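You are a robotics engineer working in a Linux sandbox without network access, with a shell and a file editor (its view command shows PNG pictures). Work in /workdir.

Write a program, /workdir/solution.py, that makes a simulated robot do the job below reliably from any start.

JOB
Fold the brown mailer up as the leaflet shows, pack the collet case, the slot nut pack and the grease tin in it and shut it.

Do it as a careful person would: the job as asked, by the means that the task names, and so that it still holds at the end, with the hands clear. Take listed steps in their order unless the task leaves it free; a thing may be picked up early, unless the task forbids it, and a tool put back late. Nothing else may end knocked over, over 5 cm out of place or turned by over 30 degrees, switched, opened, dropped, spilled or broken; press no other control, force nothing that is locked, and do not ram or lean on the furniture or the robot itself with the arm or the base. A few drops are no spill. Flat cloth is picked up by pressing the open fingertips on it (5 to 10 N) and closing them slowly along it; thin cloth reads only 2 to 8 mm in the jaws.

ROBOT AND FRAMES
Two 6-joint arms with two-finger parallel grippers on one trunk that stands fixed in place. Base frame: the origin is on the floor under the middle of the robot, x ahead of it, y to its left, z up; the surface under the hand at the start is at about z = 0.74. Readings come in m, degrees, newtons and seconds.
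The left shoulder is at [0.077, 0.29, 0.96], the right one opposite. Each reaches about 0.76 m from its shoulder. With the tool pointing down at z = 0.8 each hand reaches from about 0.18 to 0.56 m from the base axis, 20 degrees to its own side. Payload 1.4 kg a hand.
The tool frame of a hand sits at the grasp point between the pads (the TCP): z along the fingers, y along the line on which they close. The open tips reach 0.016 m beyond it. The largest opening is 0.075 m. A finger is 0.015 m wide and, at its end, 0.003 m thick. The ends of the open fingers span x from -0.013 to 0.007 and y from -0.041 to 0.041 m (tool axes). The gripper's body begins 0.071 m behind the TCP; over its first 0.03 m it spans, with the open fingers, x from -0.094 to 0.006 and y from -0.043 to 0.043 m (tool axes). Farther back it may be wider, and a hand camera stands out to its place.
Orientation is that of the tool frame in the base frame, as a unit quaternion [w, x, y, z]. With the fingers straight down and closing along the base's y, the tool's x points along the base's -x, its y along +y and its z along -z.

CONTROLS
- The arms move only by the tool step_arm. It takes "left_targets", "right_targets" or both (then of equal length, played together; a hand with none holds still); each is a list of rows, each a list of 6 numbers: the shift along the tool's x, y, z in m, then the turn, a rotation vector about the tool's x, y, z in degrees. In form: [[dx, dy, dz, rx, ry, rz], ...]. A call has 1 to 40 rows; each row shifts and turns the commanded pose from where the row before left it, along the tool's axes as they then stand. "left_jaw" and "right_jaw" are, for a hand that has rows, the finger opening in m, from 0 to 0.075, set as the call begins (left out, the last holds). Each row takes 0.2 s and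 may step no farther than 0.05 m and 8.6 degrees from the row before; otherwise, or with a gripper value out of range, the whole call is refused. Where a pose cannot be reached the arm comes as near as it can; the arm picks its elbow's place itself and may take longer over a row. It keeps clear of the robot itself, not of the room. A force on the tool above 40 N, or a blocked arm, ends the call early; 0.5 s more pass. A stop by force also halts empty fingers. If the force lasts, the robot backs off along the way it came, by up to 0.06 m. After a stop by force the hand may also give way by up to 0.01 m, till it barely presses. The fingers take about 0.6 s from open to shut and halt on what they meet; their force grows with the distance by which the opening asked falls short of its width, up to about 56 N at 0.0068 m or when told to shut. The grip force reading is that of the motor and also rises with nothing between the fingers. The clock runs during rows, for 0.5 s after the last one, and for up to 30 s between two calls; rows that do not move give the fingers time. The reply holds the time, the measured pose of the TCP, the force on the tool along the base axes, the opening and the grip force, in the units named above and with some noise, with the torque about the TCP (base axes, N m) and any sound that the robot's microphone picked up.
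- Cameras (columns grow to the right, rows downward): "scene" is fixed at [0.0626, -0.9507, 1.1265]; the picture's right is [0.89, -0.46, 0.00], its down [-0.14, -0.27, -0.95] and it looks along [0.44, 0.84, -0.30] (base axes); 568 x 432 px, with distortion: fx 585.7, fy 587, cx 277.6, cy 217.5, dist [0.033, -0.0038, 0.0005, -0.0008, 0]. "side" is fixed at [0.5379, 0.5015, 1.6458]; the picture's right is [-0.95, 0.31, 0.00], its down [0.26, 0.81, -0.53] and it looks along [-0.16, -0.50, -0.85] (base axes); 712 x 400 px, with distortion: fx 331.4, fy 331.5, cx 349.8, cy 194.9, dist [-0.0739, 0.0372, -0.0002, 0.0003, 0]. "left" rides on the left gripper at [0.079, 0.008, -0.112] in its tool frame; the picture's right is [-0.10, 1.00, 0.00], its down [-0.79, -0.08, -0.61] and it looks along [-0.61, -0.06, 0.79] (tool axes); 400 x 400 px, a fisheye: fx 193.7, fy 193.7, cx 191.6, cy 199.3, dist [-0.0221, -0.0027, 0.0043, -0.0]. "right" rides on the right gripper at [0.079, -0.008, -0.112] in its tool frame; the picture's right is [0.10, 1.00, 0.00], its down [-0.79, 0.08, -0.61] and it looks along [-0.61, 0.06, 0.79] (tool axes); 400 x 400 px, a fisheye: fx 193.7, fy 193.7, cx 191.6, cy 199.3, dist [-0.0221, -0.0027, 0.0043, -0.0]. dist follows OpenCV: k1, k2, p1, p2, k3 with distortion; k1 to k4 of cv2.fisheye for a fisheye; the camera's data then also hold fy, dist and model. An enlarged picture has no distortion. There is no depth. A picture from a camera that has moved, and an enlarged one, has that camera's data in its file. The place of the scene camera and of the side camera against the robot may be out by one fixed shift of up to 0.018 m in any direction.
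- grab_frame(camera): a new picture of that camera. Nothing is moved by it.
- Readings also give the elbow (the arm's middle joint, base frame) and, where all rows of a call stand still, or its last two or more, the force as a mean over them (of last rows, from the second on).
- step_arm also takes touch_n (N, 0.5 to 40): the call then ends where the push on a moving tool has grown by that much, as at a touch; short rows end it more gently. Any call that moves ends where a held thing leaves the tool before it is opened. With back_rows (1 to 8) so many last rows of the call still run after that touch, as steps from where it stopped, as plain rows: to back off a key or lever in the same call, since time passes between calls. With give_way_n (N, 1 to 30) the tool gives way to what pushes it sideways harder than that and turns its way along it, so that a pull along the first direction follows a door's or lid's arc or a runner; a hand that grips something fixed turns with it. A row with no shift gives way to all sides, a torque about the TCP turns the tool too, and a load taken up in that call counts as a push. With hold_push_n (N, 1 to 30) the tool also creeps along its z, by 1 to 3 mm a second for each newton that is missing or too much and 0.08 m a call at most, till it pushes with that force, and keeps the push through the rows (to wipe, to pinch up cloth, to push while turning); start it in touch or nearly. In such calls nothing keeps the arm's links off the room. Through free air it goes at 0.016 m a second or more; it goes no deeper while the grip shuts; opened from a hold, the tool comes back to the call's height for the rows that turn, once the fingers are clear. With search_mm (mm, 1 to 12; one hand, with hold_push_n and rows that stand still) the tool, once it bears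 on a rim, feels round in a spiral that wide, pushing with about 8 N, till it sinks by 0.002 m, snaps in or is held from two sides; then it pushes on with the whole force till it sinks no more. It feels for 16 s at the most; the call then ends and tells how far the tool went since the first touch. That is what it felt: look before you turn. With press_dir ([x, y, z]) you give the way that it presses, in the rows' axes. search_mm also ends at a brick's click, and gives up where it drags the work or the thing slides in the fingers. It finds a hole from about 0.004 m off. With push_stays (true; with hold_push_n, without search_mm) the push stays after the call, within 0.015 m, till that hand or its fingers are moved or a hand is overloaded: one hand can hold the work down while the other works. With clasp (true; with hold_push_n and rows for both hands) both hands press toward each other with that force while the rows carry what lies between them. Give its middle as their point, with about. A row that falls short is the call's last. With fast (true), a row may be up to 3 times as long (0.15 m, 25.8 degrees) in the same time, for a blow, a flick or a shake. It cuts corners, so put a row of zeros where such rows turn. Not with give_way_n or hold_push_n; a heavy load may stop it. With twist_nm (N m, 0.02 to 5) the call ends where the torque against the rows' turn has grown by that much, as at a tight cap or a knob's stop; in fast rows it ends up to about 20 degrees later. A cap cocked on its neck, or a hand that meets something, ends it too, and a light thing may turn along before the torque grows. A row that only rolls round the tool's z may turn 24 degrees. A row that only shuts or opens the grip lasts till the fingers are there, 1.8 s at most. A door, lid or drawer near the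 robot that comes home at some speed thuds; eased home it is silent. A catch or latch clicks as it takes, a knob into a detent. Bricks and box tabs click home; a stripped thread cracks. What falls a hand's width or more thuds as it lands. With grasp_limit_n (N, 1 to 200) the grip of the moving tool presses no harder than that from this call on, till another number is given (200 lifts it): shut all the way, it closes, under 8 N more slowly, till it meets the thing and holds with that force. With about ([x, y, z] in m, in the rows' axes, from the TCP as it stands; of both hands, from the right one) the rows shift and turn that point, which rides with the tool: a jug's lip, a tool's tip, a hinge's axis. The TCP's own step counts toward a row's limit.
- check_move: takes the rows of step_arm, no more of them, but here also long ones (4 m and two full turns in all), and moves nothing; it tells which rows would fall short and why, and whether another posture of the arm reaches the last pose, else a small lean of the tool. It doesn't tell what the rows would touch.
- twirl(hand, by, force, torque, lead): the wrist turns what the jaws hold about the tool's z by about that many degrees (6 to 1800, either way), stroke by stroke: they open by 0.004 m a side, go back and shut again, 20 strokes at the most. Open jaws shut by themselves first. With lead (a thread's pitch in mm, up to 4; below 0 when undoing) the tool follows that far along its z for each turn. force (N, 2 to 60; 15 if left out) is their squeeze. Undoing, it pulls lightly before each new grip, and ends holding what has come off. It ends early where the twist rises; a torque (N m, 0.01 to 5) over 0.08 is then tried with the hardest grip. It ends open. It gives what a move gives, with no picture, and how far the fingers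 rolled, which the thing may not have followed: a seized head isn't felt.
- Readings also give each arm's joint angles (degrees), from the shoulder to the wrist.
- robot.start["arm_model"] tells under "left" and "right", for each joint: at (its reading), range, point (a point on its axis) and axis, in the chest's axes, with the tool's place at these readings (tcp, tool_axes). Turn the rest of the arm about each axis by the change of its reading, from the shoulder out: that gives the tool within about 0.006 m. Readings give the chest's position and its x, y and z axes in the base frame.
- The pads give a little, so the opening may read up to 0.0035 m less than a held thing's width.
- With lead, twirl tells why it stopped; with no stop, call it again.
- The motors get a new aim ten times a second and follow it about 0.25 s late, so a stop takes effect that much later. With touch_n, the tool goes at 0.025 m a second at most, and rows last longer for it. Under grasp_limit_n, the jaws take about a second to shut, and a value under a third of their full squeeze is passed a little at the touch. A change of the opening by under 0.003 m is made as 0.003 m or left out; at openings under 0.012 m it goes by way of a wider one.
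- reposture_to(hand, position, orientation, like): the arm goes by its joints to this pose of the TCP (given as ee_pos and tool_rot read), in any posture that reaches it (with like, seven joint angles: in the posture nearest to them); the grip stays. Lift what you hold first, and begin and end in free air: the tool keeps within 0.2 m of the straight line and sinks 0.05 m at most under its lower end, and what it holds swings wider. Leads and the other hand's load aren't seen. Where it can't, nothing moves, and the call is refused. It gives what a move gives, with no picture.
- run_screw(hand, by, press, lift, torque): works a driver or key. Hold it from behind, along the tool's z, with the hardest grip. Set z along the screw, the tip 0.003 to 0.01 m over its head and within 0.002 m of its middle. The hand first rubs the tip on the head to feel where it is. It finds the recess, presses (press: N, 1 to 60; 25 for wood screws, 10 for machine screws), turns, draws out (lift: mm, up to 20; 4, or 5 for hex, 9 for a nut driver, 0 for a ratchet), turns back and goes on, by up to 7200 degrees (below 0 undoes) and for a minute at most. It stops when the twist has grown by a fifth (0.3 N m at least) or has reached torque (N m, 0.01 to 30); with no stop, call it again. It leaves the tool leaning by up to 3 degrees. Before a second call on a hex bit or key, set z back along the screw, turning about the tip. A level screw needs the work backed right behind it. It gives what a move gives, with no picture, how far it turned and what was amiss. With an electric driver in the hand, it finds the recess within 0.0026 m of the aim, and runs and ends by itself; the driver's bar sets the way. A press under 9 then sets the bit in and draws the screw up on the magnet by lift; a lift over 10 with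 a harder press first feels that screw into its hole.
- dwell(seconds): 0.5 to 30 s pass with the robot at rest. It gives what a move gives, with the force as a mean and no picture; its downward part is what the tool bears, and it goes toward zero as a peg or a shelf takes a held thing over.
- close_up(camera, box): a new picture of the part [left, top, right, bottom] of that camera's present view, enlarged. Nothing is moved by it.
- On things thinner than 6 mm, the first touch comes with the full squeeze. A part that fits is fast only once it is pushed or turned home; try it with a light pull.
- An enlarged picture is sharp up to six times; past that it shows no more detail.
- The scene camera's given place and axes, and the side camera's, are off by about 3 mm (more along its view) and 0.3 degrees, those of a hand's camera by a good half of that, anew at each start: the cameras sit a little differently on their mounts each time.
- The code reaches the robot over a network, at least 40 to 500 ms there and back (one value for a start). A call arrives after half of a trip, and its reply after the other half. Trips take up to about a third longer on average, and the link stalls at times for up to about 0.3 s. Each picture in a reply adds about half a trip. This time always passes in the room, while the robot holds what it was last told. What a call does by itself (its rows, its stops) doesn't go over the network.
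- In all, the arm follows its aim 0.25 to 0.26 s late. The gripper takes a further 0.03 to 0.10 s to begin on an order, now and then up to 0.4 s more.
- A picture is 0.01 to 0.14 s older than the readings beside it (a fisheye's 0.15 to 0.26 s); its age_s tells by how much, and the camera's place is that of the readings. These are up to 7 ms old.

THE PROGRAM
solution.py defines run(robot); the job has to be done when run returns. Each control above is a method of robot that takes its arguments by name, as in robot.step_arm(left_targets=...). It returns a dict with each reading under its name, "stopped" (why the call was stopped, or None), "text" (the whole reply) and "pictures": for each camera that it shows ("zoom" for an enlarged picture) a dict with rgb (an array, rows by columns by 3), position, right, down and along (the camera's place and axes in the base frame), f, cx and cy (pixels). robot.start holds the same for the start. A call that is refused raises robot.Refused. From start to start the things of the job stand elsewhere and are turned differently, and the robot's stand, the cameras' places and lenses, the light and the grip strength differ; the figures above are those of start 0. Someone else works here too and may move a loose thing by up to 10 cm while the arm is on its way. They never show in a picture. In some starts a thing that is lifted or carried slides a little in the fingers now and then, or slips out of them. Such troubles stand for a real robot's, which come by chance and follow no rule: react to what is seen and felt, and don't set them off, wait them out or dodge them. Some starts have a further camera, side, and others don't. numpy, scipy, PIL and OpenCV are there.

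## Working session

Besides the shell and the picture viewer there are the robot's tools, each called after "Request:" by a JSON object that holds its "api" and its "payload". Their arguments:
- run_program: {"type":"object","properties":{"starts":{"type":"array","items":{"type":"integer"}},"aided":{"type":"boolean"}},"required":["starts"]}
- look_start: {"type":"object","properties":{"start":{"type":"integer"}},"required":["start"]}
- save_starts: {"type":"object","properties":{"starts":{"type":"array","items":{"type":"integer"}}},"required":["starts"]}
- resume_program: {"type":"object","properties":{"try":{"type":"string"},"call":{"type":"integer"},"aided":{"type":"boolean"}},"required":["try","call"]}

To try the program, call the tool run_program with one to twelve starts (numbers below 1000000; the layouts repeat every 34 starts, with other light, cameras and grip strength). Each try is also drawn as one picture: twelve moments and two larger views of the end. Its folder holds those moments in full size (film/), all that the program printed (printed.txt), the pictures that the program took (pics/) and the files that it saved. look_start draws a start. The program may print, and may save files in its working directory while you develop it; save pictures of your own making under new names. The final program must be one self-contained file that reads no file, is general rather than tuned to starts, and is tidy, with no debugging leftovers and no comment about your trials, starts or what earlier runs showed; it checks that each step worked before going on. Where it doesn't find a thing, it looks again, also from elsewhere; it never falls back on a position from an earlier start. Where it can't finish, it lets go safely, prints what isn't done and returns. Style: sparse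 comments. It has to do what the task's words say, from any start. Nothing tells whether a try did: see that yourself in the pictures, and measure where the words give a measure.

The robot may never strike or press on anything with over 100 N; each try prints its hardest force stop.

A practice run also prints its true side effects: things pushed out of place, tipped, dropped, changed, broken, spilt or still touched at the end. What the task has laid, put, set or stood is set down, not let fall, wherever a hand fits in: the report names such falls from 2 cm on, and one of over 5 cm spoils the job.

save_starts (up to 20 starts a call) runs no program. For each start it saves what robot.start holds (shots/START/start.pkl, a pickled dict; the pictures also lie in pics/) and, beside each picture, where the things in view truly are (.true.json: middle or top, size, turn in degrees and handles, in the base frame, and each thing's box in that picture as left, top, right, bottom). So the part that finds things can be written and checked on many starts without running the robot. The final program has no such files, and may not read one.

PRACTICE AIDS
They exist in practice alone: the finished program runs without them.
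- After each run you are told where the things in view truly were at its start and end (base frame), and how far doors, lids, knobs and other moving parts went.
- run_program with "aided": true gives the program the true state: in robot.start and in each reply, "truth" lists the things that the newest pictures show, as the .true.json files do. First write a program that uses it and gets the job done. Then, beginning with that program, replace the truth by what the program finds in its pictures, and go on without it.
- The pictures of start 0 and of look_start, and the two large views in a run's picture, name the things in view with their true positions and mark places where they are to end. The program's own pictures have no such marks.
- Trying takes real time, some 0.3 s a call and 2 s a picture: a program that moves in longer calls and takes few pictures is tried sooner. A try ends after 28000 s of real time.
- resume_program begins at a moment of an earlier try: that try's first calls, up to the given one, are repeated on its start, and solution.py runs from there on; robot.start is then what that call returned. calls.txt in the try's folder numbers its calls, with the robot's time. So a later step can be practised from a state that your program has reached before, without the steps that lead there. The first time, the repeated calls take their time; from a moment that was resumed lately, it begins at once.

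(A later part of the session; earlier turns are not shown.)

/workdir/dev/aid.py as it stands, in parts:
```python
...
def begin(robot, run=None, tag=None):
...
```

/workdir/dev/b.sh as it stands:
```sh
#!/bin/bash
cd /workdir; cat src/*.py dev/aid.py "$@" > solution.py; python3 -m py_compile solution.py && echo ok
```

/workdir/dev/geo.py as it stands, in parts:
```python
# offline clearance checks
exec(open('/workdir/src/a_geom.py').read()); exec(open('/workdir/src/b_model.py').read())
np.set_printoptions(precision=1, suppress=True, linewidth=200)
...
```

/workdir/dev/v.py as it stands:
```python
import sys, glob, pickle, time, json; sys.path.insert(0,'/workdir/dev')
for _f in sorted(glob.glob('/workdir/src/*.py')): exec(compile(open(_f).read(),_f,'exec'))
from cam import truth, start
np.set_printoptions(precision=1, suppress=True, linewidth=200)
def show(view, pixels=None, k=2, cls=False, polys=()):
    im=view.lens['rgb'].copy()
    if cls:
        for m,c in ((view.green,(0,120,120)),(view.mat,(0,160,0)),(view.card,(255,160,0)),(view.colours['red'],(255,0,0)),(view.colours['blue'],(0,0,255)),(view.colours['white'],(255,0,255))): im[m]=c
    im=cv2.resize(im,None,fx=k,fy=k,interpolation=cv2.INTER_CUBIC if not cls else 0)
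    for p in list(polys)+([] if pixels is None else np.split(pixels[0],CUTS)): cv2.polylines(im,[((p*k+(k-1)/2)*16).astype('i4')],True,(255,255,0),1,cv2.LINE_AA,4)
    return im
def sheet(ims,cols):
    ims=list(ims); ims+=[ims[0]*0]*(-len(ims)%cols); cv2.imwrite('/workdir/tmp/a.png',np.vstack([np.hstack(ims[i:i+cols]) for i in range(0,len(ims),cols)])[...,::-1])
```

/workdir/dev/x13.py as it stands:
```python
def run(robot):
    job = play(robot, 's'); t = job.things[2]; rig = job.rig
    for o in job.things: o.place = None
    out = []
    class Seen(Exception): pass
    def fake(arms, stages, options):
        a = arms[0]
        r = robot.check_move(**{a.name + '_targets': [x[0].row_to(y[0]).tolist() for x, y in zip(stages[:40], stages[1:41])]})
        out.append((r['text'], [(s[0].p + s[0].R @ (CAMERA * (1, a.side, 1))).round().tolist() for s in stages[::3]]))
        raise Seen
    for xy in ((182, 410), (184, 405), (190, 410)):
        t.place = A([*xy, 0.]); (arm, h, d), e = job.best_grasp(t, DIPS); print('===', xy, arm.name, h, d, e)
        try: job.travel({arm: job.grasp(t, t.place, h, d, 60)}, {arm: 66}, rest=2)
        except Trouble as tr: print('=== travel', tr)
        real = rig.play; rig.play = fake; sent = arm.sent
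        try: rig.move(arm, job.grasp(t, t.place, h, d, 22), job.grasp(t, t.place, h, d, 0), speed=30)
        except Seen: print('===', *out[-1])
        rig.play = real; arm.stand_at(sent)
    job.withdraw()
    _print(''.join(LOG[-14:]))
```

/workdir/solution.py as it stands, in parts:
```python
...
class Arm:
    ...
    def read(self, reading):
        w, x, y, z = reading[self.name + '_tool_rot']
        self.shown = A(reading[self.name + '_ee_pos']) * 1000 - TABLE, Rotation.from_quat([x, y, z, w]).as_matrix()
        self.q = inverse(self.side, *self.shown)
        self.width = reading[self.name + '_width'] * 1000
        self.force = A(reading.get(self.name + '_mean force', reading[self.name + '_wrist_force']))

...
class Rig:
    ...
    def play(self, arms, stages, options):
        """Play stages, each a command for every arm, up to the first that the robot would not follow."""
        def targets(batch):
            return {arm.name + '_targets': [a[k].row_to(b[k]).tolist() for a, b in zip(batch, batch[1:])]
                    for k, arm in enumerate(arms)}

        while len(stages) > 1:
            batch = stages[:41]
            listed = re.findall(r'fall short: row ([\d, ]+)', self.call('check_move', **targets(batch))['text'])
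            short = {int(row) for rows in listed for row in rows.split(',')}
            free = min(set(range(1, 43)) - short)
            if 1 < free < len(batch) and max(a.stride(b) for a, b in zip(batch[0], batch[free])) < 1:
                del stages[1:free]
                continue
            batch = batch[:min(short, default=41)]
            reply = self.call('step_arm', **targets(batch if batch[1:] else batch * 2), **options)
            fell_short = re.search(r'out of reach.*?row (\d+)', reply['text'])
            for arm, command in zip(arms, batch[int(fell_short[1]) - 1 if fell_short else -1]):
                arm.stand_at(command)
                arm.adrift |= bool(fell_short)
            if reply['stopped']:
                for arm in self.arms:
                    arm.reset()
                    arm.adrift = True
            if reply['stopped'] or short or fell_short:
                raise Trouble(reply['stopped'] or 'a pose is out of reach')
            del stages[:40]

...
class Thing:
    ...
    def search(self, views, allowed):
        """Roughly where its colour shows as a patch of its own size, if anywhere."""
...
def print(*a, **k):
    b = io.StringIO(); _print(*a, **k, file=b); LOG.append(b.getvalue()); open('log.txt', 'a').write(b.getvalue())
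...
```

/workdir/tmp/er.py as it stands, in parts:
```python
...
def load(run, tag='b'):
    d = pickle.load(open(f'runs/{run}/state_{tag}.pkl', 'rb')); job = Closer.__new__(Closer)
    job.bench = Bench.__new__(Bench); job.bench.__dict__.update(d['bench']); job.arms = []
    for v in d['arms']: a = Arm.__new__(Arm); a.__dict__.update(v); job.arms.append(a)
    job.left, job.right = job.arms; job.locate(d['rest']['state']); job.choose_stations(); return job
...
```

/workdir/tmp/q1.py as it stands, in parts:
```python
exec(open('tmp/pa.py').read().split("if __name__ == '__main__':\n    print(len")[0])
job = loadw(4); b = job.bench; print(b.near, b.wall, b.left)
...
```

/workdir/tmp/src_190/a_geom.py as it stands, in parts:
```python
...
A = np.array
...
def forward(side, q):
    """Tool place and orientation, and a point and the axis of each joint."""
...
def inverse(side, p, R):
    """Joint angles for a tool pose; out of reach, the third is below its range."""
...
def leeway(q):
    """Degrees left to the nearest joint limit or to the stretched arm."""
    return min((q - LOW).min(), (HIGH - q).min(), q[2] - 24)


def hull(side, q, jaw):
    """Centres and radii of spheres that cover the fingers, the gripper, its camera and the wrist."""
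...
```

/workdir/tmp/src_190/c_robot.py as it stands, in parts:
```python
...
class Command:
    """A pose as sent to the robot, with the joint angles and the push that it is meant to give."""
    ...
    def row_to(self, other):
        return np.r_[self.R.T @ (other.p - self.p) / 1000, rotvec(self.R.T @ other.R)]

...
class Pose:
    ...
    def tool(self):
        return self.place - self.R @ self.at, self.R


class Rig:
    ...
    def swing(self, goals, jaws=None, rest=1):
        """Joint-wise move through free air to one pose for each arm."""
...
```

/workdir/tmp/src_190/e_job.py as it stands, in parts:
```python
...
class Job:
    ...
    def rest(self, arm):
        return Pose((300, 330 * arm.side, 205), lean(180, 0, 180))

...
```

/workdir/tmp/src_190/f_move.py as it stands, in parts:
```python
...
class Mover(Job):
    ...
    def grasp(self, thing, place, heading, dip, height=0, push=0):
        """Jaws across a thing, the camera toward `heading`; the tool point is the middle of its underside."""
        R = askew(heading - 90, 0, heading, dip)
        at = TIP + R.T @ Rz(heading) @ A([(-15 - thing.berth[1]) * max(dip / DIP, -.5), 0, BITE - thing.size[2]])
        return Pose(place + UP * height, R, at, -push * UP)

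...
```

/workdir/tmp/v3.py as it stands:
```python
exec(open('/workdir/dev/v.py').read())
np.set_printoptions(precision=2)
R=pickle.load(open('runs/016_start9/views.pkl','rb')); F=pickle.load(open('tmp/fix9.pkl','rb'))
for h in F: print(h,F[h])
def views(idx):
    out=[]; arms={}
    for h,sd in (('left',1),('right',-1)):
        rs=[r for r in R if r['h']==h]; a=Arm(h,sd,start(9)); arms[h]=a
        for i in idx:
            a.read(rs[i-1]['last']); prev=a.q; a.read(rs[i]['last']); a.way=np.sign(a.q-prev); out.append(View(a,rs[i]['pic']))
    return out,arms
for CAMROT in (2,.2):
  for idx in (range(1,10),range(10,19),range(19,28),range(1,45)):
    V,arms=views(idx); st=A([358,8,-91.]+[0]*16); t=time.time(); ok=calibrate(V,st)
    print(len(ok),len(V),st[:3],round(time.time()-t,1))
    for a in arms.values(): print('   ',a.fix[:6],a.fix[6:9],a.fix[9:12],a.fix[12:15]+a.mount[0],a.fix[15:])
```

```bash
cd /workdir && sed -i 's/for xy in ((182, 410), (184, 405), (190, 410)):/print("=== fix", job.left.fix[:12], job.bench.near)\n    for xy in ((176, 414), (172, 414), (169, 414), (166, 414)):/' dev/x13.py && sed -i "s/_print(''.join(LOG\[-14:\]))/_print(''.join(LOG[-20:]))/" dev/x13.py && bash dev/b.sh dev/x13.py; ls runs/190_start718/pics | tail -40 | grep png | tr '\n' ' '; cat dev/v3.py | head -40
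```

```text
ok
833_right.png 842_right.png 857_right.png 860_left.png 861_right.png 866_right.png 876_right.png 905_left.png 906_right.png 911_left.png 918_left.png 926_left.png 939_left.png 946_left.png 959_left.png 966_left.png 979_left.png 980_right.png 986_left.png 993_left.png exec(open('/workdir/dev/v.py').read())
import os
def pic(f):
    c = json.load(open(f)); c['rgb'] = cv2.imread(f[:-4] + 'png')[..., ::-1].copy(); return c
def replay(run, start_no):
    """Recalibrate offline from a final-build run's pictures; returns arms, a view maker and the picture list."""
    st = pickle.load(open(f'/workdir/shots/{start_no % 34}/start.pkl', 'rb'))
    files = sorted((f for f in glob.glob(f'/workdir/runs/{run}/pics/*.json') if 'left' in os.path.basename(f) or 'right' in os.path.basename(f)), key=lambda f: int(os.path.basename(f).split('_')[0]))
    files = [f for f in files if '.true' not in f]
    arms = {'left': Arm('left', LEFT, st), 'right': Arm('right', RIGHT, st)}
    def view(f):
        c = pic(f); arm = arms['left' if 'left' in os.path.basename(f) else 'right']
        R = np.c_[c['right'], c['down'], c['along']] @ arm.mount[1].T; p = A(c['position']) * 1000 - TABLE - R @ arm.mount[0]
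        arm.q = inverse(arm.side, p, R); arm.way = np.zeros(6); return View(arm, c)
    k = next(i for i in range(3, len(files)) if 'left' in os.path.basename(files[i]) and 'right' in os.path.basename(files[i - 1]) and i > 6) + 2
    vs = [view(f) for f in files[:k]]
    state = find_flat_mailer(vs[:2]).copy(); good = calibrate(vs, state)
    return arms, view, files, state, len(good), k
```

Request:
{"api": "run_program", "payload": {"starts": [718]}}

```text
start 718: the program ran to its end; ended at 80 s after 84 calls; force stops 0; side effects: none; picture: runs/192_start718/film.png
truly, at the start (base frame, m): brown mailer middle [0.405, 0.03, 0.741], turned 28.0 degrees; collet case middle [0.373, -0.226, 0.75], turned 2.0 degrees; brown mailer inside top [0.403, 0.033, 0.743], turned 28.0 degrees; slot nut pack middle [0.225, -0.219, 0.751], turned 157.0 degrees; grease tin middle [0.267, 0.38, 0.749], turned -174.0 degrees; brown mailer lid middle [0.33, 0.17, 0.741], turned to -0.0 degrees (shut 90.0, open 0.0); brown mailer left front ear middle [0.342, -0.093, 0.741], turned to -0.0 degrees (shut 90.0, open 0.0); brown mailer left lid wing middle [0.24, 0.124, 0.741], turned to 0.0 degrees (shut 90.0, open 0.0); brown mailer tuck flap middle [0.294, 0.237, 0.741], turned to -0.0 degrees (shut 90.0, open 0.0); brown mailer back wall middle [0.367, 0.101, 0.741], turned to -0.0 degrees (shut 90.0, open 0.0); brown mailer left inner wall middle [0.246, -0.054, 0.741], turned to 0.0 degrees (shut 90.0, open 0.0); brown mailer left wall top middle [0.272, -0.041, 0.741], turned to 0.0 degrees (shut 90.0, open 0.0); brown mailer left outer wall middle [0.299, -0.027, 0.741], turned to -0.0 degrees (shut 90.0, open 0.0); brown mailer left back ear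 middle [0.267, 0.046, 0.741], turned to 0.0 degrees (shut 90.0, open 0.0); brown mailer right lid wing middle [0.419, 0.219, 0.741], turned to 0.0 degrees (shut 90.0, open 0.0); brown mailer right back ear middle [0.468, 0.153, 0.741], turned to 0.0 degrees (shut 90.0, open 0.0)
truly, at the end (base frame, m): brown mailer middle [0.405, 0.03, 0.741], turned 28.0 degrees; collet case middle [0.373, -0.226, 0.75], turned 2.0 degrees; brown mailer inside top [0.403, 0.033, 0.743], turned 28.0 degrees; slot nut pack middle [0.225, -0.219, 0.751], turned 157.0 degrees; grease tin middle [0.267, 0.38, 0.749], turned -174.0 degrees; brown mailer tuck flap middle [0.294, 0.237, 0.741], turned to -0.0 degrees (shut 90.0, open 0.0); brown mailer right lid wing middle [0.419, 0.219, 0.741], turned to 0.0 degrees (shut 90.0, open 0.0); brown mailer lid middle [0.33, 0.17, 0.741], turned to -0.0 degrees (shut 90.0, open 0.0); leaflet middle [0.505, -0.482, 0.873], turned -90.0 degrees; brown mailer left lid wing middle [0.24, 0.124, 0.741], turned to 0.0 degrees (shut 90.0, open 0.0); brown mailer right back ear middle [0.468, 0.153, 0.741], turned to 0.0 degrees (shut 90.0, open 0.0); brown mailer back wall middle [0.367, 0.101, 0.741], turned to -0.0 degrees (shut 90.0, open 0.0); brown mailer left front ear middle [0.342, -0.093, 0.741], turned to -0.0 degrees (shut 90.0, open 0.0); brown mailer left back ear middle [0.267, 0.046, 0.741], turned to 0.0 degrees (shut 90.0, open 0.0); brown mailer left inner wall middle [0.246, -0.054, 0.741], turned to 0.0 degrees (shut 90.0, open 0.0); brown mailer left wall top middle [0.272, -0.041, 0.741], turned to 0.0 degrees (shut 90.0, open 0.0)
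truly, parts that move: brown mailer lid turns from 90 (shut) to 0 (open) degrees: -0 at the start, -0 to -0 on the way, -0 at the end; brown mailer left front ear turns from 90 (shut) to 0 (open) degrees: -0 at the start, -0 to -0 on the way, -0 at the end; brown mailer left lid wing turns from 90 (shut) to 0 (open) degrees: 0 at the start, 0 to 0 on the way, 0 at the end; brown mailer tuck flap turns from 90 (shut) to 0 (open) degrees: -0 at the start, -0 to -0 on the way, -0 at the end; brown mailer back wall turns from 90 (shut) to 0 (open) degrees: -0 at the start, -0 to -0 on the way, -0 at the end; brown mailer left inner wall turns from 90 (shut) to 0 (open) degrees: 0 at the start, 0 to 0 on the way, 0 at the end; brown mailer left wall top turns from 90 (shut) to 0 (open) degrees: 0 at the start, 0 to 0 on the way, 0 at the end; brown mailer left outer wall turns from 90 (shut) to 0 (open) degrees: -0 at the start, -0 to -0 on the way, -0 at the end
ould meet the robot's body; short by 0.015 m and 4.0 degrees; no clear posture reaches the last pose from here)
=== travel a pose is out of reach
=== left hand would fall short: row 1, 2, 3, 4, 5, 6, 7 (row 1: the arm would meet the robot's body; short by 0.017 m and 4.0 degrees; no clear posture reaches the last pose from here; it does with the tool turned by [-9.0, 9.0, 8.0] degrees about the base axes) [[205.0, 417.0, 223.0], [196.0, 419.0, 204.0], [194.0, 418.0, 187.0], [193.0, 418.0, 171.0], [193.0, 418.0, 160.0]]
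=== (169, 414) left 140 -33 4.95990736347267
  [68] text: left hand would fall short: row 1 (row 1: the arm would meet the robot's body; short by 0.019 m and 4.0 degrees; no clear posture reaches the last pose from here)
  [69] text: left hand would fall short: row 1 (row 1: the arm would meet the robot's body; short by 0.019 m and 4.0 degrees; no clear posture reaches the last pose from here)
  [70] text: left hand would fall short: row 1 (row 1: the arm would meet the robot's body; short by 0.019 m and 4.0 degrees; no clear posture reaches the last pose from here)
=== travel a pose is out of reach
=== left hand would fall short: row 1, 2, 3, 4, 5, 6, 7 (row 1: the arm would meet the robot's body; short by 0.018 m and 4.0 degrees; no clear posture reaches the last pose from here; it does with the tool turned by [1.0, 14.0, 6.0] degrees about the base axes) [[205.0, 417.0, 223.0], [195.0, 419.0, 204.0], [192.0, 419.0, 188.0], [190.0, 418.0, 171.0], [190.0, 418.0, 160.0]]
=== (166, 414) left 140 -33 1.9740314756255728
  [72] text: left hand would fall short: row 1 (row 1: the arm would meet the robot's body; short by 0.021 m and 4.0 degrees; no clear posture reaches the last pose from here)
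  [73] text: left hand would fall short: row 1 (row 1: the arm would meet the robot's body; short by 0.021 m and 4.0 degrees; no clear posture reaches the last pose from here)
  [74] text: left hand would fall short: row 1 (row 1: the arm would meet the robot's body; short by 0.021 m and 4.0 degrees; no clear posture reaches the last pose from here)
=== travel a pose is out of reach
=== left hand would fall short: row 1, 3, 4, 5, 6, 7 (row 1: the arm would meet the robot's body; short by 0.019 m and 5.0 degrees; no clear posture reaches the last pose from here; it does with the tool turned by [-17.0, 18.0, 17.0] degrees about the base axes) [[205.0, 417.0, 223.0], [194.0, 419.0, 204.0], [189.0, 419.0, 188.0], [187.0, 418.0, 171.0], [187.0, 418.0, 160.0]]
```

```bash
cd /workdir && cat runs/192_start718/log.txt | cut -c1-330; python3 - <<'E'
import cv2, numpy as np
fs=['911_left','918_left','926_left','939_left','946_left','959_left']
im=[cv2.imread(f'runs/190_start718/pics/{f}.png') for f in fs]
cv2.imwrite('tmp/a.png', np.vstack([np.hstack(im[:3]),np.hstack(im[3:])]))
E
```

```text
[61] good [1, 1, 1, 1, 1, 1, 1, 1, 1, 1, 1, 1, 1, 1, 1, 1, 1, 1, 1, 1, 1] |  
[61] seen [392.   34.1  28.7] {}
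stations [376.  35. -90.] [374.  103.6 -90. ] [392.   47.3 -90. ]
== saved s at call 61 t=66
=== fix [-0.3  0.1  0.5  2.2  1.5  2.6  0.8 -0.3  1.4  0.1 -0.8 -0. ] 140.0
=== (176, 414) left 140 -33 11.935619060688914
  [63] text: left hand short: row 14 (row 14: the arm would meet the robot's body; short by 0.003 m and 1.0 degrees)
=== travel a pose is out of reach
=== left hand would fall short: row 1 (row 1: the arm would meet the robot's body; short by 0.017 m and 4.0 degrees; no clear posture reaches the last pose from here; it does with the tool turned by [-9.0, 9.0, 8.0] degrees about the base axes) [[205.0, 417.0, 223.0], [198.0, 419.0, 204.0], [198.0, 418.0, 187.0], [197.0, 418.0, 
=== (172, 414) left 140 -33 7.948273754498032
  [64] text: left hand would fall short: row 1 (row 1: the arm would meet the robot's body; short by 0.015 m and 4.0 degrees; no clear posture reaches the last pose from here)
  [65] text: left hand would fall short: row 1 (row 1: the arm would meet the robot's body; short by 0.015 m and 4.0 degrees; no clear posture reaches the last pose from here)
  [66] text: left hand would fall short: row 1 (row 1: the arm would meet the robot's body; short by 0.015 m and 4.0 degrees; no clear posture reaches the last pose from here)
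=== travel a pose is out of reach
=== left hand would fall short: row 1, 2, 3, 4, 5, 6, 7 (row 1: the arm would meet the robot's body; short by 0.017 m and 4.0 degrees; no clear posture reaches the last pose from here; it does with the tool turned by [-9.0, 9.0, 8.0] degrees about the base axes) [[205.0, 417.0, 223.0], [196.0, 419.0, 204.0], [194.0, 418.0, 187.0
=== (169, 414) left 140 -33 4.95990736347267
  [68] text: left hand would fall short: row 1 (row 1: the arm would meet the robot's body; short by 0.019 m and 4.0 degrees; no clear posture reaches the last pose from here)
  [69] text: left hand would fall short: row 1 (row 1: the arm would meet the robot's body; short by 0.019 m and 4.0 degrees; no clear posture reaches the last pose from here)
  [70] text: left hand would fall short: row 1 (row 1: the arm would meet the robot's body; short by 0.019 m and 4.0 degrees; no clear posture reaches the last pose from here)
=== travel a pose is out of reach
=== left hand would fall short: row 1, 2, 3, 4, 5, 6, 7 (row 1: the arm would meet the robot's body; short by 0.018 m and 4.0 degrees; no clear posture reaches the last pose from here; it does with the tool turned by [1.0, 14.0, 6.0] degrees about the base axes) [[205.0, 417.0, 223.0], [195.0, 419.0, 204.0], [192.0, 419.0, 188.0
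=== (166, 414) left 140 -33 1.9740314756255728
  [72] text: left hand would fall short: row 1 (row 1: the arm would meet the robot's body; short by 0.021 m and 4.0 degrees; no clear posture reaches the last pose from here)
  [73] text: left hand would fall short: row 1 (row 1: the arm would meet the robot's body; short by 0.021 m and 4.0 degrees; no clear posture reaches the last pose from here)
  [74] text: left hand would fall short: row 1 (row 1: the arm would meet the robot's body; short by 0.021 m and 4.0 degrees; no clear posture reaches the last pose from here)
=== travel a pose is out of reach
=== left hand would fall short: row 1, 3, 4, 5, 6, 7 (row 1: the arm would meet the robot's body; short by 0.019 m and 5.0 degrees; no clear posture reaches the last pose from here; it does with the tool turned by [-17.0, 18.0, 17.0] degrees about the base axes) [[205.0, 417.0, 223.0], [194.0, 419.0, 204.0], [189.0, 419.0, 188.0
```

View /workdir/tmp/a.png

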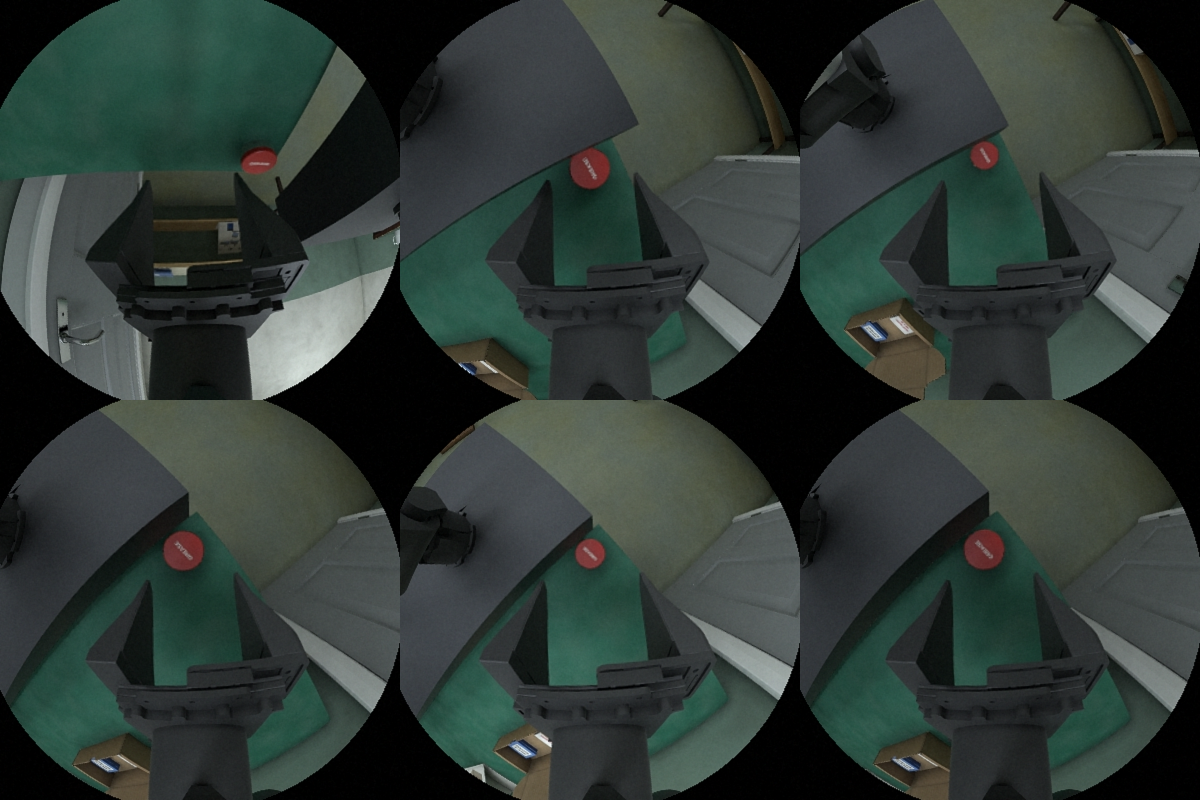

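```bash
cd /workdir && cat > dev/x14.py <<'E'
def run(robot):
    job = begin(robot); rig = job.rig; t = job.things[2]; rng = np.random.default_rng(0); out = []
    rig.swing({a: job.rest(a) for a in job.arms}, {a: 66 for a in job.arms}, rest=2)
    for k in range(420):
        arm = job.arms[k % 2]
        if k == 300: rig.swing({a: job.rest(a) for a in job.arms}, {a: 44 for a in job.arms}, rest=4)
        while True:
            h, d, z, y = rng.uniform(60, 300), rng.choice([-40, -33, -33, -25, -25, -15, 0, 12, 26, 38]), rng.choice([0, 0, 22, 40, 60]), rng.uniform(120, 520) * arm.side
            xs = np.arange(420, 100, -2.5); qs = [inverse(arm.side, *job.grasp(t, A([x, y, 0]), h, d, z).tool()) for x in xs]
            def gap(q):
                c, r = hull(arm.side, q, 66); return (np.hypot(np.maximum(c[:, 0] - 150, 0), np.maximum(abs(c[:, 2] - 130) - 35, 0)) - r)[:11].min()
            i = next((i for i, q in enumerate(qs) if gap(q) < 62), None)
            if i is None: continue
            qs = qs[i:i + 35]
            if len(qs) == 35 and min(leeway(q) for q in qs[:28]) > 2: break
        way = [*np.linspace(arm.goal, qs[0], 6)[1:-1], *qs]
        cs = [arm.sent] + [Command(*forward(arm.side, q)[:2], q) for q in way]
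        try: text = robot.check_move(**{arm.name + '_targets': [a.row_to(b).tolist() for a, b in zip(cs, cs[1:])]})['text']
        except robot.Refused as e: text = 'refused ' + str(e)
        out.append(dict(side=arm.side, h=h, d=d, z=z, y=y, way=way, text=text, jaw=arm.jaw))
    pickle.dump(out, open('probe.pkl', 'wb'))
E
bash dev/b.sh dev/x14.py
```

```text
ok
```

Request:
{"api": "run_program", "payload": {"starts": [718]}}

```text
start 718: the program ran to its end; ended at 32 s after 424 calls; force stops 0; side effects: none; picture: runs/193_start718/film.png
truly, at the start (base frame, m): brown mailer middle [0.405, 0.03, 0.741], turned 28.0 degrees; collet case middle [0.373, -0.226, 0.75], turned 2.0 degrees; brown mailer inside top [0.403, 0.033, 0.743], turned 28.0 degrees; slot nut pack middle [0.225, -0.219, 0.751], turned 157.0 degrees; grease tin middle [0.267, 0.38, 0.749], turned -174.0 degrees; brown mailer lid middle [0.33, 0.17, 0.741], turned to -0.0 degrees (shut 90.0, open 0.0); brown mailer left front ear middle [0.342, -0.093, 0.741], turned to -0.0 degrees (shut 90.0, open 0.0); brown mailer left lid wing middle [0.24, 0.124, 0.741], turned to 0.0 degrees (shut 90.0, open 0.0); brown mailer tuck flap middle [0.294, 0.237, 0.741], turned to -0.0 degrees (shut 90.0, open 0.0); brown mailer back wall middle [0.367, 0.101, 0.741], turned to -0.0 degrees (shut 90.0, open 0.0); brown mailer left inner wall middle [0.246, -0.054, 0.741], turned to 0.0 degrees (shut 90.0, open 0.0); brown mailer left wall top middle [0.272, -0.041, 0.741], turned to 0.0 degrees (shut 90.0, open 0.0); brown mailer left outer wall middle [0.299, -0.027, 0.741], turned to -0.0 degrees (shut 90.0, open 0.0); brown mailer left back ear middle [0.267, 0.046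, 0.741], turned to 0.0 degrees (shut 90.0, open 0.0); brown mailer right lid wing middle [0.419, 0.219, 0.741], turned to 0.0 degrees (shut 90.0, open 0.0); brown mailer right back ear middle [0.468, 0.153, 0.741], turned to 0.0 degrees (shut 90.0, open 0.0)
truly, at the end (base frame, m): brown mailer middle [0.405, 0.03, 0.741], turned 28.0 degrees; collet case middle [0.373, -0.226, 0.75], turned 2.0 degrees; brown mailer inside top [0.403, 0.033, 0.743], turned 28.0 degrees; slot nut pack middle [0.225, -0.219, 0.751], turned 157.0 degrees; grease tin middle [0.267, 0.38, 0.749], turned -174.0 degrees; brown mailer tuck flap middle [0.294, 0.237, 0.741], turned to -0.0 degrees (shut 90.0, open 0.0); brown mailer lid middle [0.33, 0.17, 0.741], turned to -0.0 degrees (shut 90.0, open 0.0); brown mailer right lid wing middle [0.419, 0.219, 0.741], turned to 0.0 degrees (shut 90.0, open 0.0); leaflet middle [0.505, -0.482, 0.873], turned -90.0 degrees; brown mailer left lid wing middle [0.24, 0.124, 0.741], turned to 0.0 degrees (shut 90.0, open 0.0); brown mailer back wall middle [0.367, 0.101, 0.741], turned to -0.0 degrees (shut 90.0, open 0.0); brown mailer left front ear middle [0.342, -0.093, 0.741], turned to -0.0 degrees (shut 90.0, open 0.0); brown mailer right back ear middle [0.468, 0.153, 0.741], turned to 0.0 degrees (shut 90.0, open 0.0); brown mailer left inner wall middle [0.246, -0.054, 0.741], turned to 0.0 degrees (shut 90.0, open 0.0); brown mailer left back ear middle [0.267, 0.046, 0.741], turned to 0.0 degrees (shut 90.0, open 0.0); brown mailer left wall top middle [0.272, -0.041, 0.741], turned to 0.0 degrees (shut 90.0, open 0.0)
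truly, parts that move: brown mailer lid turns from 90 (shut) to 0 (open) degrees: -0 at the start, -0 to -0 on the way, -0 at the end; brown mailer left front ear turns from 90 (shut) to 0 (open) degrees: -0 at the start, -0 to -0 on the way, -0 at the end; brown mailer left lid wing turns from 90 (shut) to 0 (open) degrees: 0 at the start, 0 to 0 on the way, 0 at the end; brown mailer tuck flap turns from 90 (shut) to 0 (open) degrees: -0 at the start, -0 to -0 on the way, -0 at the end; brown mailer back wall turns from 90 (shut) to 0 (open) degrees: -0 at the start, -0 to -0 on the way, -0 at the end; brown mailer left inner wall turns from 90 (shut) to 0 (open) degrees: 0 at the start, 0 to 0 on the way, 0 at the end; brown mailer left wall top turns from 90 (shut) to 0 (open) degrees: 0 at the start, 0 to 0 on the way, 0 at the end; brown mailer left outer wall turns from 90 (shut) to 0 (open) degrees: -0 at the start, -0 to -0 on the way, -0 at the end
```

```bash
cd /workdir && cp tmp/final_190.py solution.py && cat > tmp/q2.py <<'E'
exec(open('src/a_geom.py').read())
import pickle, collections
D = pickle.load(open('runs/193_start718/probe.pkl', 'rb')); C = []
print(collections.Counter(re.sub(r'[\d.]+', '', (re.search(r'\(row \d+: ([^;]*)', d['text']) or [0, d['text'][:30]])[1]) for d in D))
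def dist(c): return np.hypot(np.maximum(c[..., 0] - 150, 0), np.maximum(abs(c[..., 2] - 130) - 35, 0))
for d in D:
    m = re.search(r'fall short: row ([\d, ]+)', d['text'])
    if not m or 'body' not in d['text']: continue
    rows = [int(r) for r in m[1].split(',')]; rows = [r for r in rows if r > 4]
    if not rows or rows[0] == 5: continue
    q = d['way'][rows[0] - 2]; c, r = hull(d['side'], q, d['jaw']); g = (dist(c) - r + np.r_[11 * [0], -44, 4 * [999]])
    C.append((d, q, g))
if __name__ == '__main__':
  print(len(C))
  for i in range(12):
    v = A([g.min() for d, q, g in C if g.argmin() == i])
    if len(v): print(i, len(v), np.percentile(v, [0, 10, 50, 90, 100]).round())
  for d, q, g in sorted(C, key=lambda c: -c[2].min())[:45]: print(d['side'], round(d['h']), d['d'], d['z'], round(d['y']), d['jaw'], g[:12].round().astype(int))
E
python3 tmp/q2.py
```

```text
Counter({"the arm would meet the robot's body": 296, 'every row is in reach': 124})
296
0 10 [16. 18. 22. 25. 38.]
3 2 [-11. -10.  -9.  -7.  -7.]
5 14 [17. 19. 23. 39. 39.]
8 2 [1. 1. 1. 2. 2.]
9 1 [32. 32. 32. 32. 32.]
10 91 [-21.  -7.   6.  18.  34.]
11 176 [-59. -20.  -6.  13.  32.]
-1 155 -40 40 -306 66.0 [ 57  74 100 131  84  39  48  71 104  57  40  64]
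1 153 -40 40 396 44.0 [ 50  66  91 126  79  39  47  70  96  50  41  57]
1 130 -40 40 230 66.0 [ 73  87 106 123  88  38  41  55  74  39  50  41]
1 221 -40 40 187 66.0 [ 38  43  61  85  45  66  82 104 127  87  39  50]
1 178 -40 40 268 66.0 [ 40  52  78 114  62  39  50  76 112  60  34  61]
1 127 -33 40 347 66.0 [ 75  87 104 118  84  38  38  50  66  34  43  32]
-1 129 -40 40 -127 44.0 [ 62  75  93 117  82  39  43  57  67  32  36  33]
-1 234 -40 22 -148 66.0 [ 54  54  64  74  32  83  93 110 122  83  39  31]
-1 127 -33 40 -338 66.0 [ 75  87 104 117  84  38  38  49  64  33  33  31]
-1 230 -25 40 -440 66.0 [ 38  36  47  65  30  74  85 102 117  79  32  27]
1 119 -40 40 310 66.0 [ 79  91 105 114  86  38  39  49  59  30  51  26]
-1 205 -40 22 -453 66.0 [ 53  55  73 100  45  62  74  98 125  72  26  52]
1 138 -33 22 381 66.0 [ 75  86 105 124  78  54  52  64  82  36  25  39]
-1 158 -40 60 -137 66.0 [ 45  65  93 128  84  24  39  65 102  59  55  66]
1 203 -40 60 178 66.0 [ 24  39  65 102  59  45  65  93 128  84  55  66]
1 157 -40 60 295 66.0 [ 45  65  93 128  84  24  38  65 102  59  59  66]
1 161 -40 60 155 66.0 [ 41  61  90 126  81  23  39  67 105  60  57  67]
-1 208 -40 60 -145 44.0 [ 23  37  62  92  51  40  60  87 124  81  57  59]
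-1 163 -33 60 -153 66.0 [ 39  59  87 123  73  23  38  65 103  54  45  57]
-1 187 -40 60 -192 66.0 [ 23  40  70 109  62  29  48  78 117  70  52  65]
1 160 -33 40 404 66.0 [ 43  55  79 111  59  34  36  56  87  36  23  40]
1 121 -33 60 378 66.0 [ 73  86 101 112  86  23  25  37  54  31  60  26]
1 187 -40 60 315 66.0 [ 23  40  69 109  62  29  49  79 117  70  51  65]
-1 191 -33 40 -265 44.0 [ 36  42  66  98  44  39  49  75 110  56  22  46]
-1 170 -33 40 -402 44.0 [ 40  51  77 112  58  37  44  68 101  47  22  49]
-1 136 -33 60 -226 66.0 [ 62  79 100 123  85  22  29  49  76  41  49  43]
-1 217 -25 60 -146 66.0 [ 22  30  51  82  37  56  73  97 123  76  44  39]
-1 236 -40 60 -279 44.0 [ 22  27  41  52  27  53  66  84 107  80  58  25]
1 132 -25 60 266 66.0 [ 65  80  99 118  80  22  26  43  67  32  48  30]
-1 242 -33 22 -492 66.0 [ 55  52  57  61  28  91  99 111 116  84  38  22]
1 221 -25 40 164 66.0 [ 38  37  52  75  34  67  79  99 120  76  22  33]
1 133 -25 40 228 44.0 [ 58  68  85 110  70  38  36  49  61  23  25  22]
-1 124 -33 60 -165 44.0 [ 54  67  84 107  78  23  26  40  50  24  46  21]
-1 242 -33 0 -272 66.0 [ 77  72  76  74  32 106 111 122 124  86  33  21]
-1 239 -33 60 -176 66.0 [ 21  23  36  53  29  71  84  99 111  84  58  25]
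1 124 -25 60 228 66.0 [ 70  82  98 111  80  21  22  35  55  26  50  21]
1 120 -40 60 135 44.0 [ 55  68  84 104  80  23  27  40  47  24  58  21]
1 142 -25 60 302 44.0 [ 44  59  82 115  69  21  28  49  73  29  41  30]
-1 203 -25 40 -179 66.0 [ 39  43  64  96  43  54  67  92 122  68  21  43]
1 117 -33 0 270 66.0 [106 111 122 124  86  76  72  75  74  32  33  21]
1 166 -25 60 320 66.0 [ 31  48  76 112  55  19  30  57  95  40  37  38]
-1 243 -25 40 -250 66.0 [ 40  36  42  51  27  85  94 105 111  84  42  18]
-1 227 -33 0 -190 66.0 [ 75  71  78  85  34  94 101 116 128  79  18  31]
-1 229 -25 40 -295 44.0 [ 37  35  46  56  21  58  68  84 108  69  26  18]
1 181 -33 60 207 66.0 [ 18  32  61 100  48  19  34  63 102  50  40  45]
```

```bash
cd /workdir && cat > tmp/q3.py <<'E'
exec(open('tmp/q2.py').read().split("if __name__")[0])
np.set_printoptions(precision=1, suppress=True, linewidth=200)
K = [(d['side'], *forward(d['side'], q)[:2]) for d, q, g in C]
P = A([k[1] for k in K]) - (1.25, 0, 0); R = A([k[2] for k in K]); S = A([k[0] for k in K])
F = [(d['side'], *forward(d['side'], d['way'][-1])[:2]) for d in D if 'every' in d['text']]
Pf, Rf, Sf = A([k[1] for k in F]), A([k[2] for k in F]), A([k[0] for k in F])
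def gaps(x, P, R, S):
    ymax, s = x[0], x[1:].reshape(-1, 4)
    c = P[:, None] + np.einsum('nij,nkj->nki', R, s[None, :, :3] * np.c_[S * 0 + 1, S, S * 0 + 1][:, None])
    return np.sqrt(np.maximum(c[..., 0] - 150, 0) ** 2 + np.maximum(abs(c[..., 2] - 130) - 35, 0) ** 2 + np.maximum(abs(c[..., 1]) - ymax, 0) ** 2) - s[:, 3]
def res(x): return np.r_[gaps(x, P, R, S).min(1), np.minimum(gaps(x, Pf, Rf, Sf).min(1), 0)]
rng = np.random.default_rng(0)
for n in (3, 4, 5, 6):
    best = None
    for t in range(40):
        s = np.vstack([(81, 8, -122, 37), np.c_[rng.uniform(-50, 20, n - 1), rng.normal(0, 10, n - 1), rng.uniform(-170, 10, n - 1), rng.uniform(40, 75, n - 1)]])
        r = least_squares(res, np.r_[440, s.ravel()], loss='soft_l1', max_nfev=40)
        if best is None or r.cost < best.cost: best = r
    g = gaps(best.x, P, R, S); print(n, best.x[0], np.percentile(g.min(1), [0, 5, 50, 95, 100]), gaps(best.x, Pf, Rf, Sf).min().round(1)); print(np.c_[best.x[1:].reshape(-1, 4), np.bincount(g.argmin(1), minlength=n)])
E
python3 tmp/q3.py
```

```text
Counter({"the arm would meet the robot's body": 296, 'every row is in reach': 124})
3 437.7774952851817 [-22.7 -11.5  -0.2  11.2  26.5] -22.3
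[[  89.3   11.4 -152.5   11.5   45. ]
 [ 118.   -12.1  -12.5    0.2   79. ]
 [ -38.2   -1.2  -77.7   73.3  172. ]]
4 458.2079440161915 [-12.1  -6.9  -0.    9.   34.4] -11.6
[[  75.    71.6  -48.8    0.1   68. ]
 [ -67.6   -1.   -97.6   65.7   79. ]
 [  88.1   14.4 -152.4   11.6   50. ]
 [  57.4 -112.4  -62.6    0.    99. ]]
5 421.7134800107468 [-19.   -7.2  -0.1   9.6  20.7] -31.3
[[  16.8 -318.6  -83.5    0.1  129. ]
 [ -54.7    2.8  -96.    65.8   51. ]
 [  -3.    22.5  -49.5   46.3   78. ]
 [ -57.5   13.6   -9.    31.2    0. ]
 [  85.6   17.8 -152.2   11.3   38. ]]
6 462.2381455472695 [-13.9  -6.7  -0.1   7.   20. ] -11.4
[[  88.1   14.4 -152.3   11.4   42. ]
 [ -28.2   -4.9 -129.5   14.4    0. ]
 [ -20.3    2.7   62.3   77.2   10. ]
 [ -69.1   -2.5  -98.    65.6   64. ]
 [  42.3 -115.5  -71.9    0.1  113. ]
 [  52.3   97.1  -66.7    0.1   67. ]]
```

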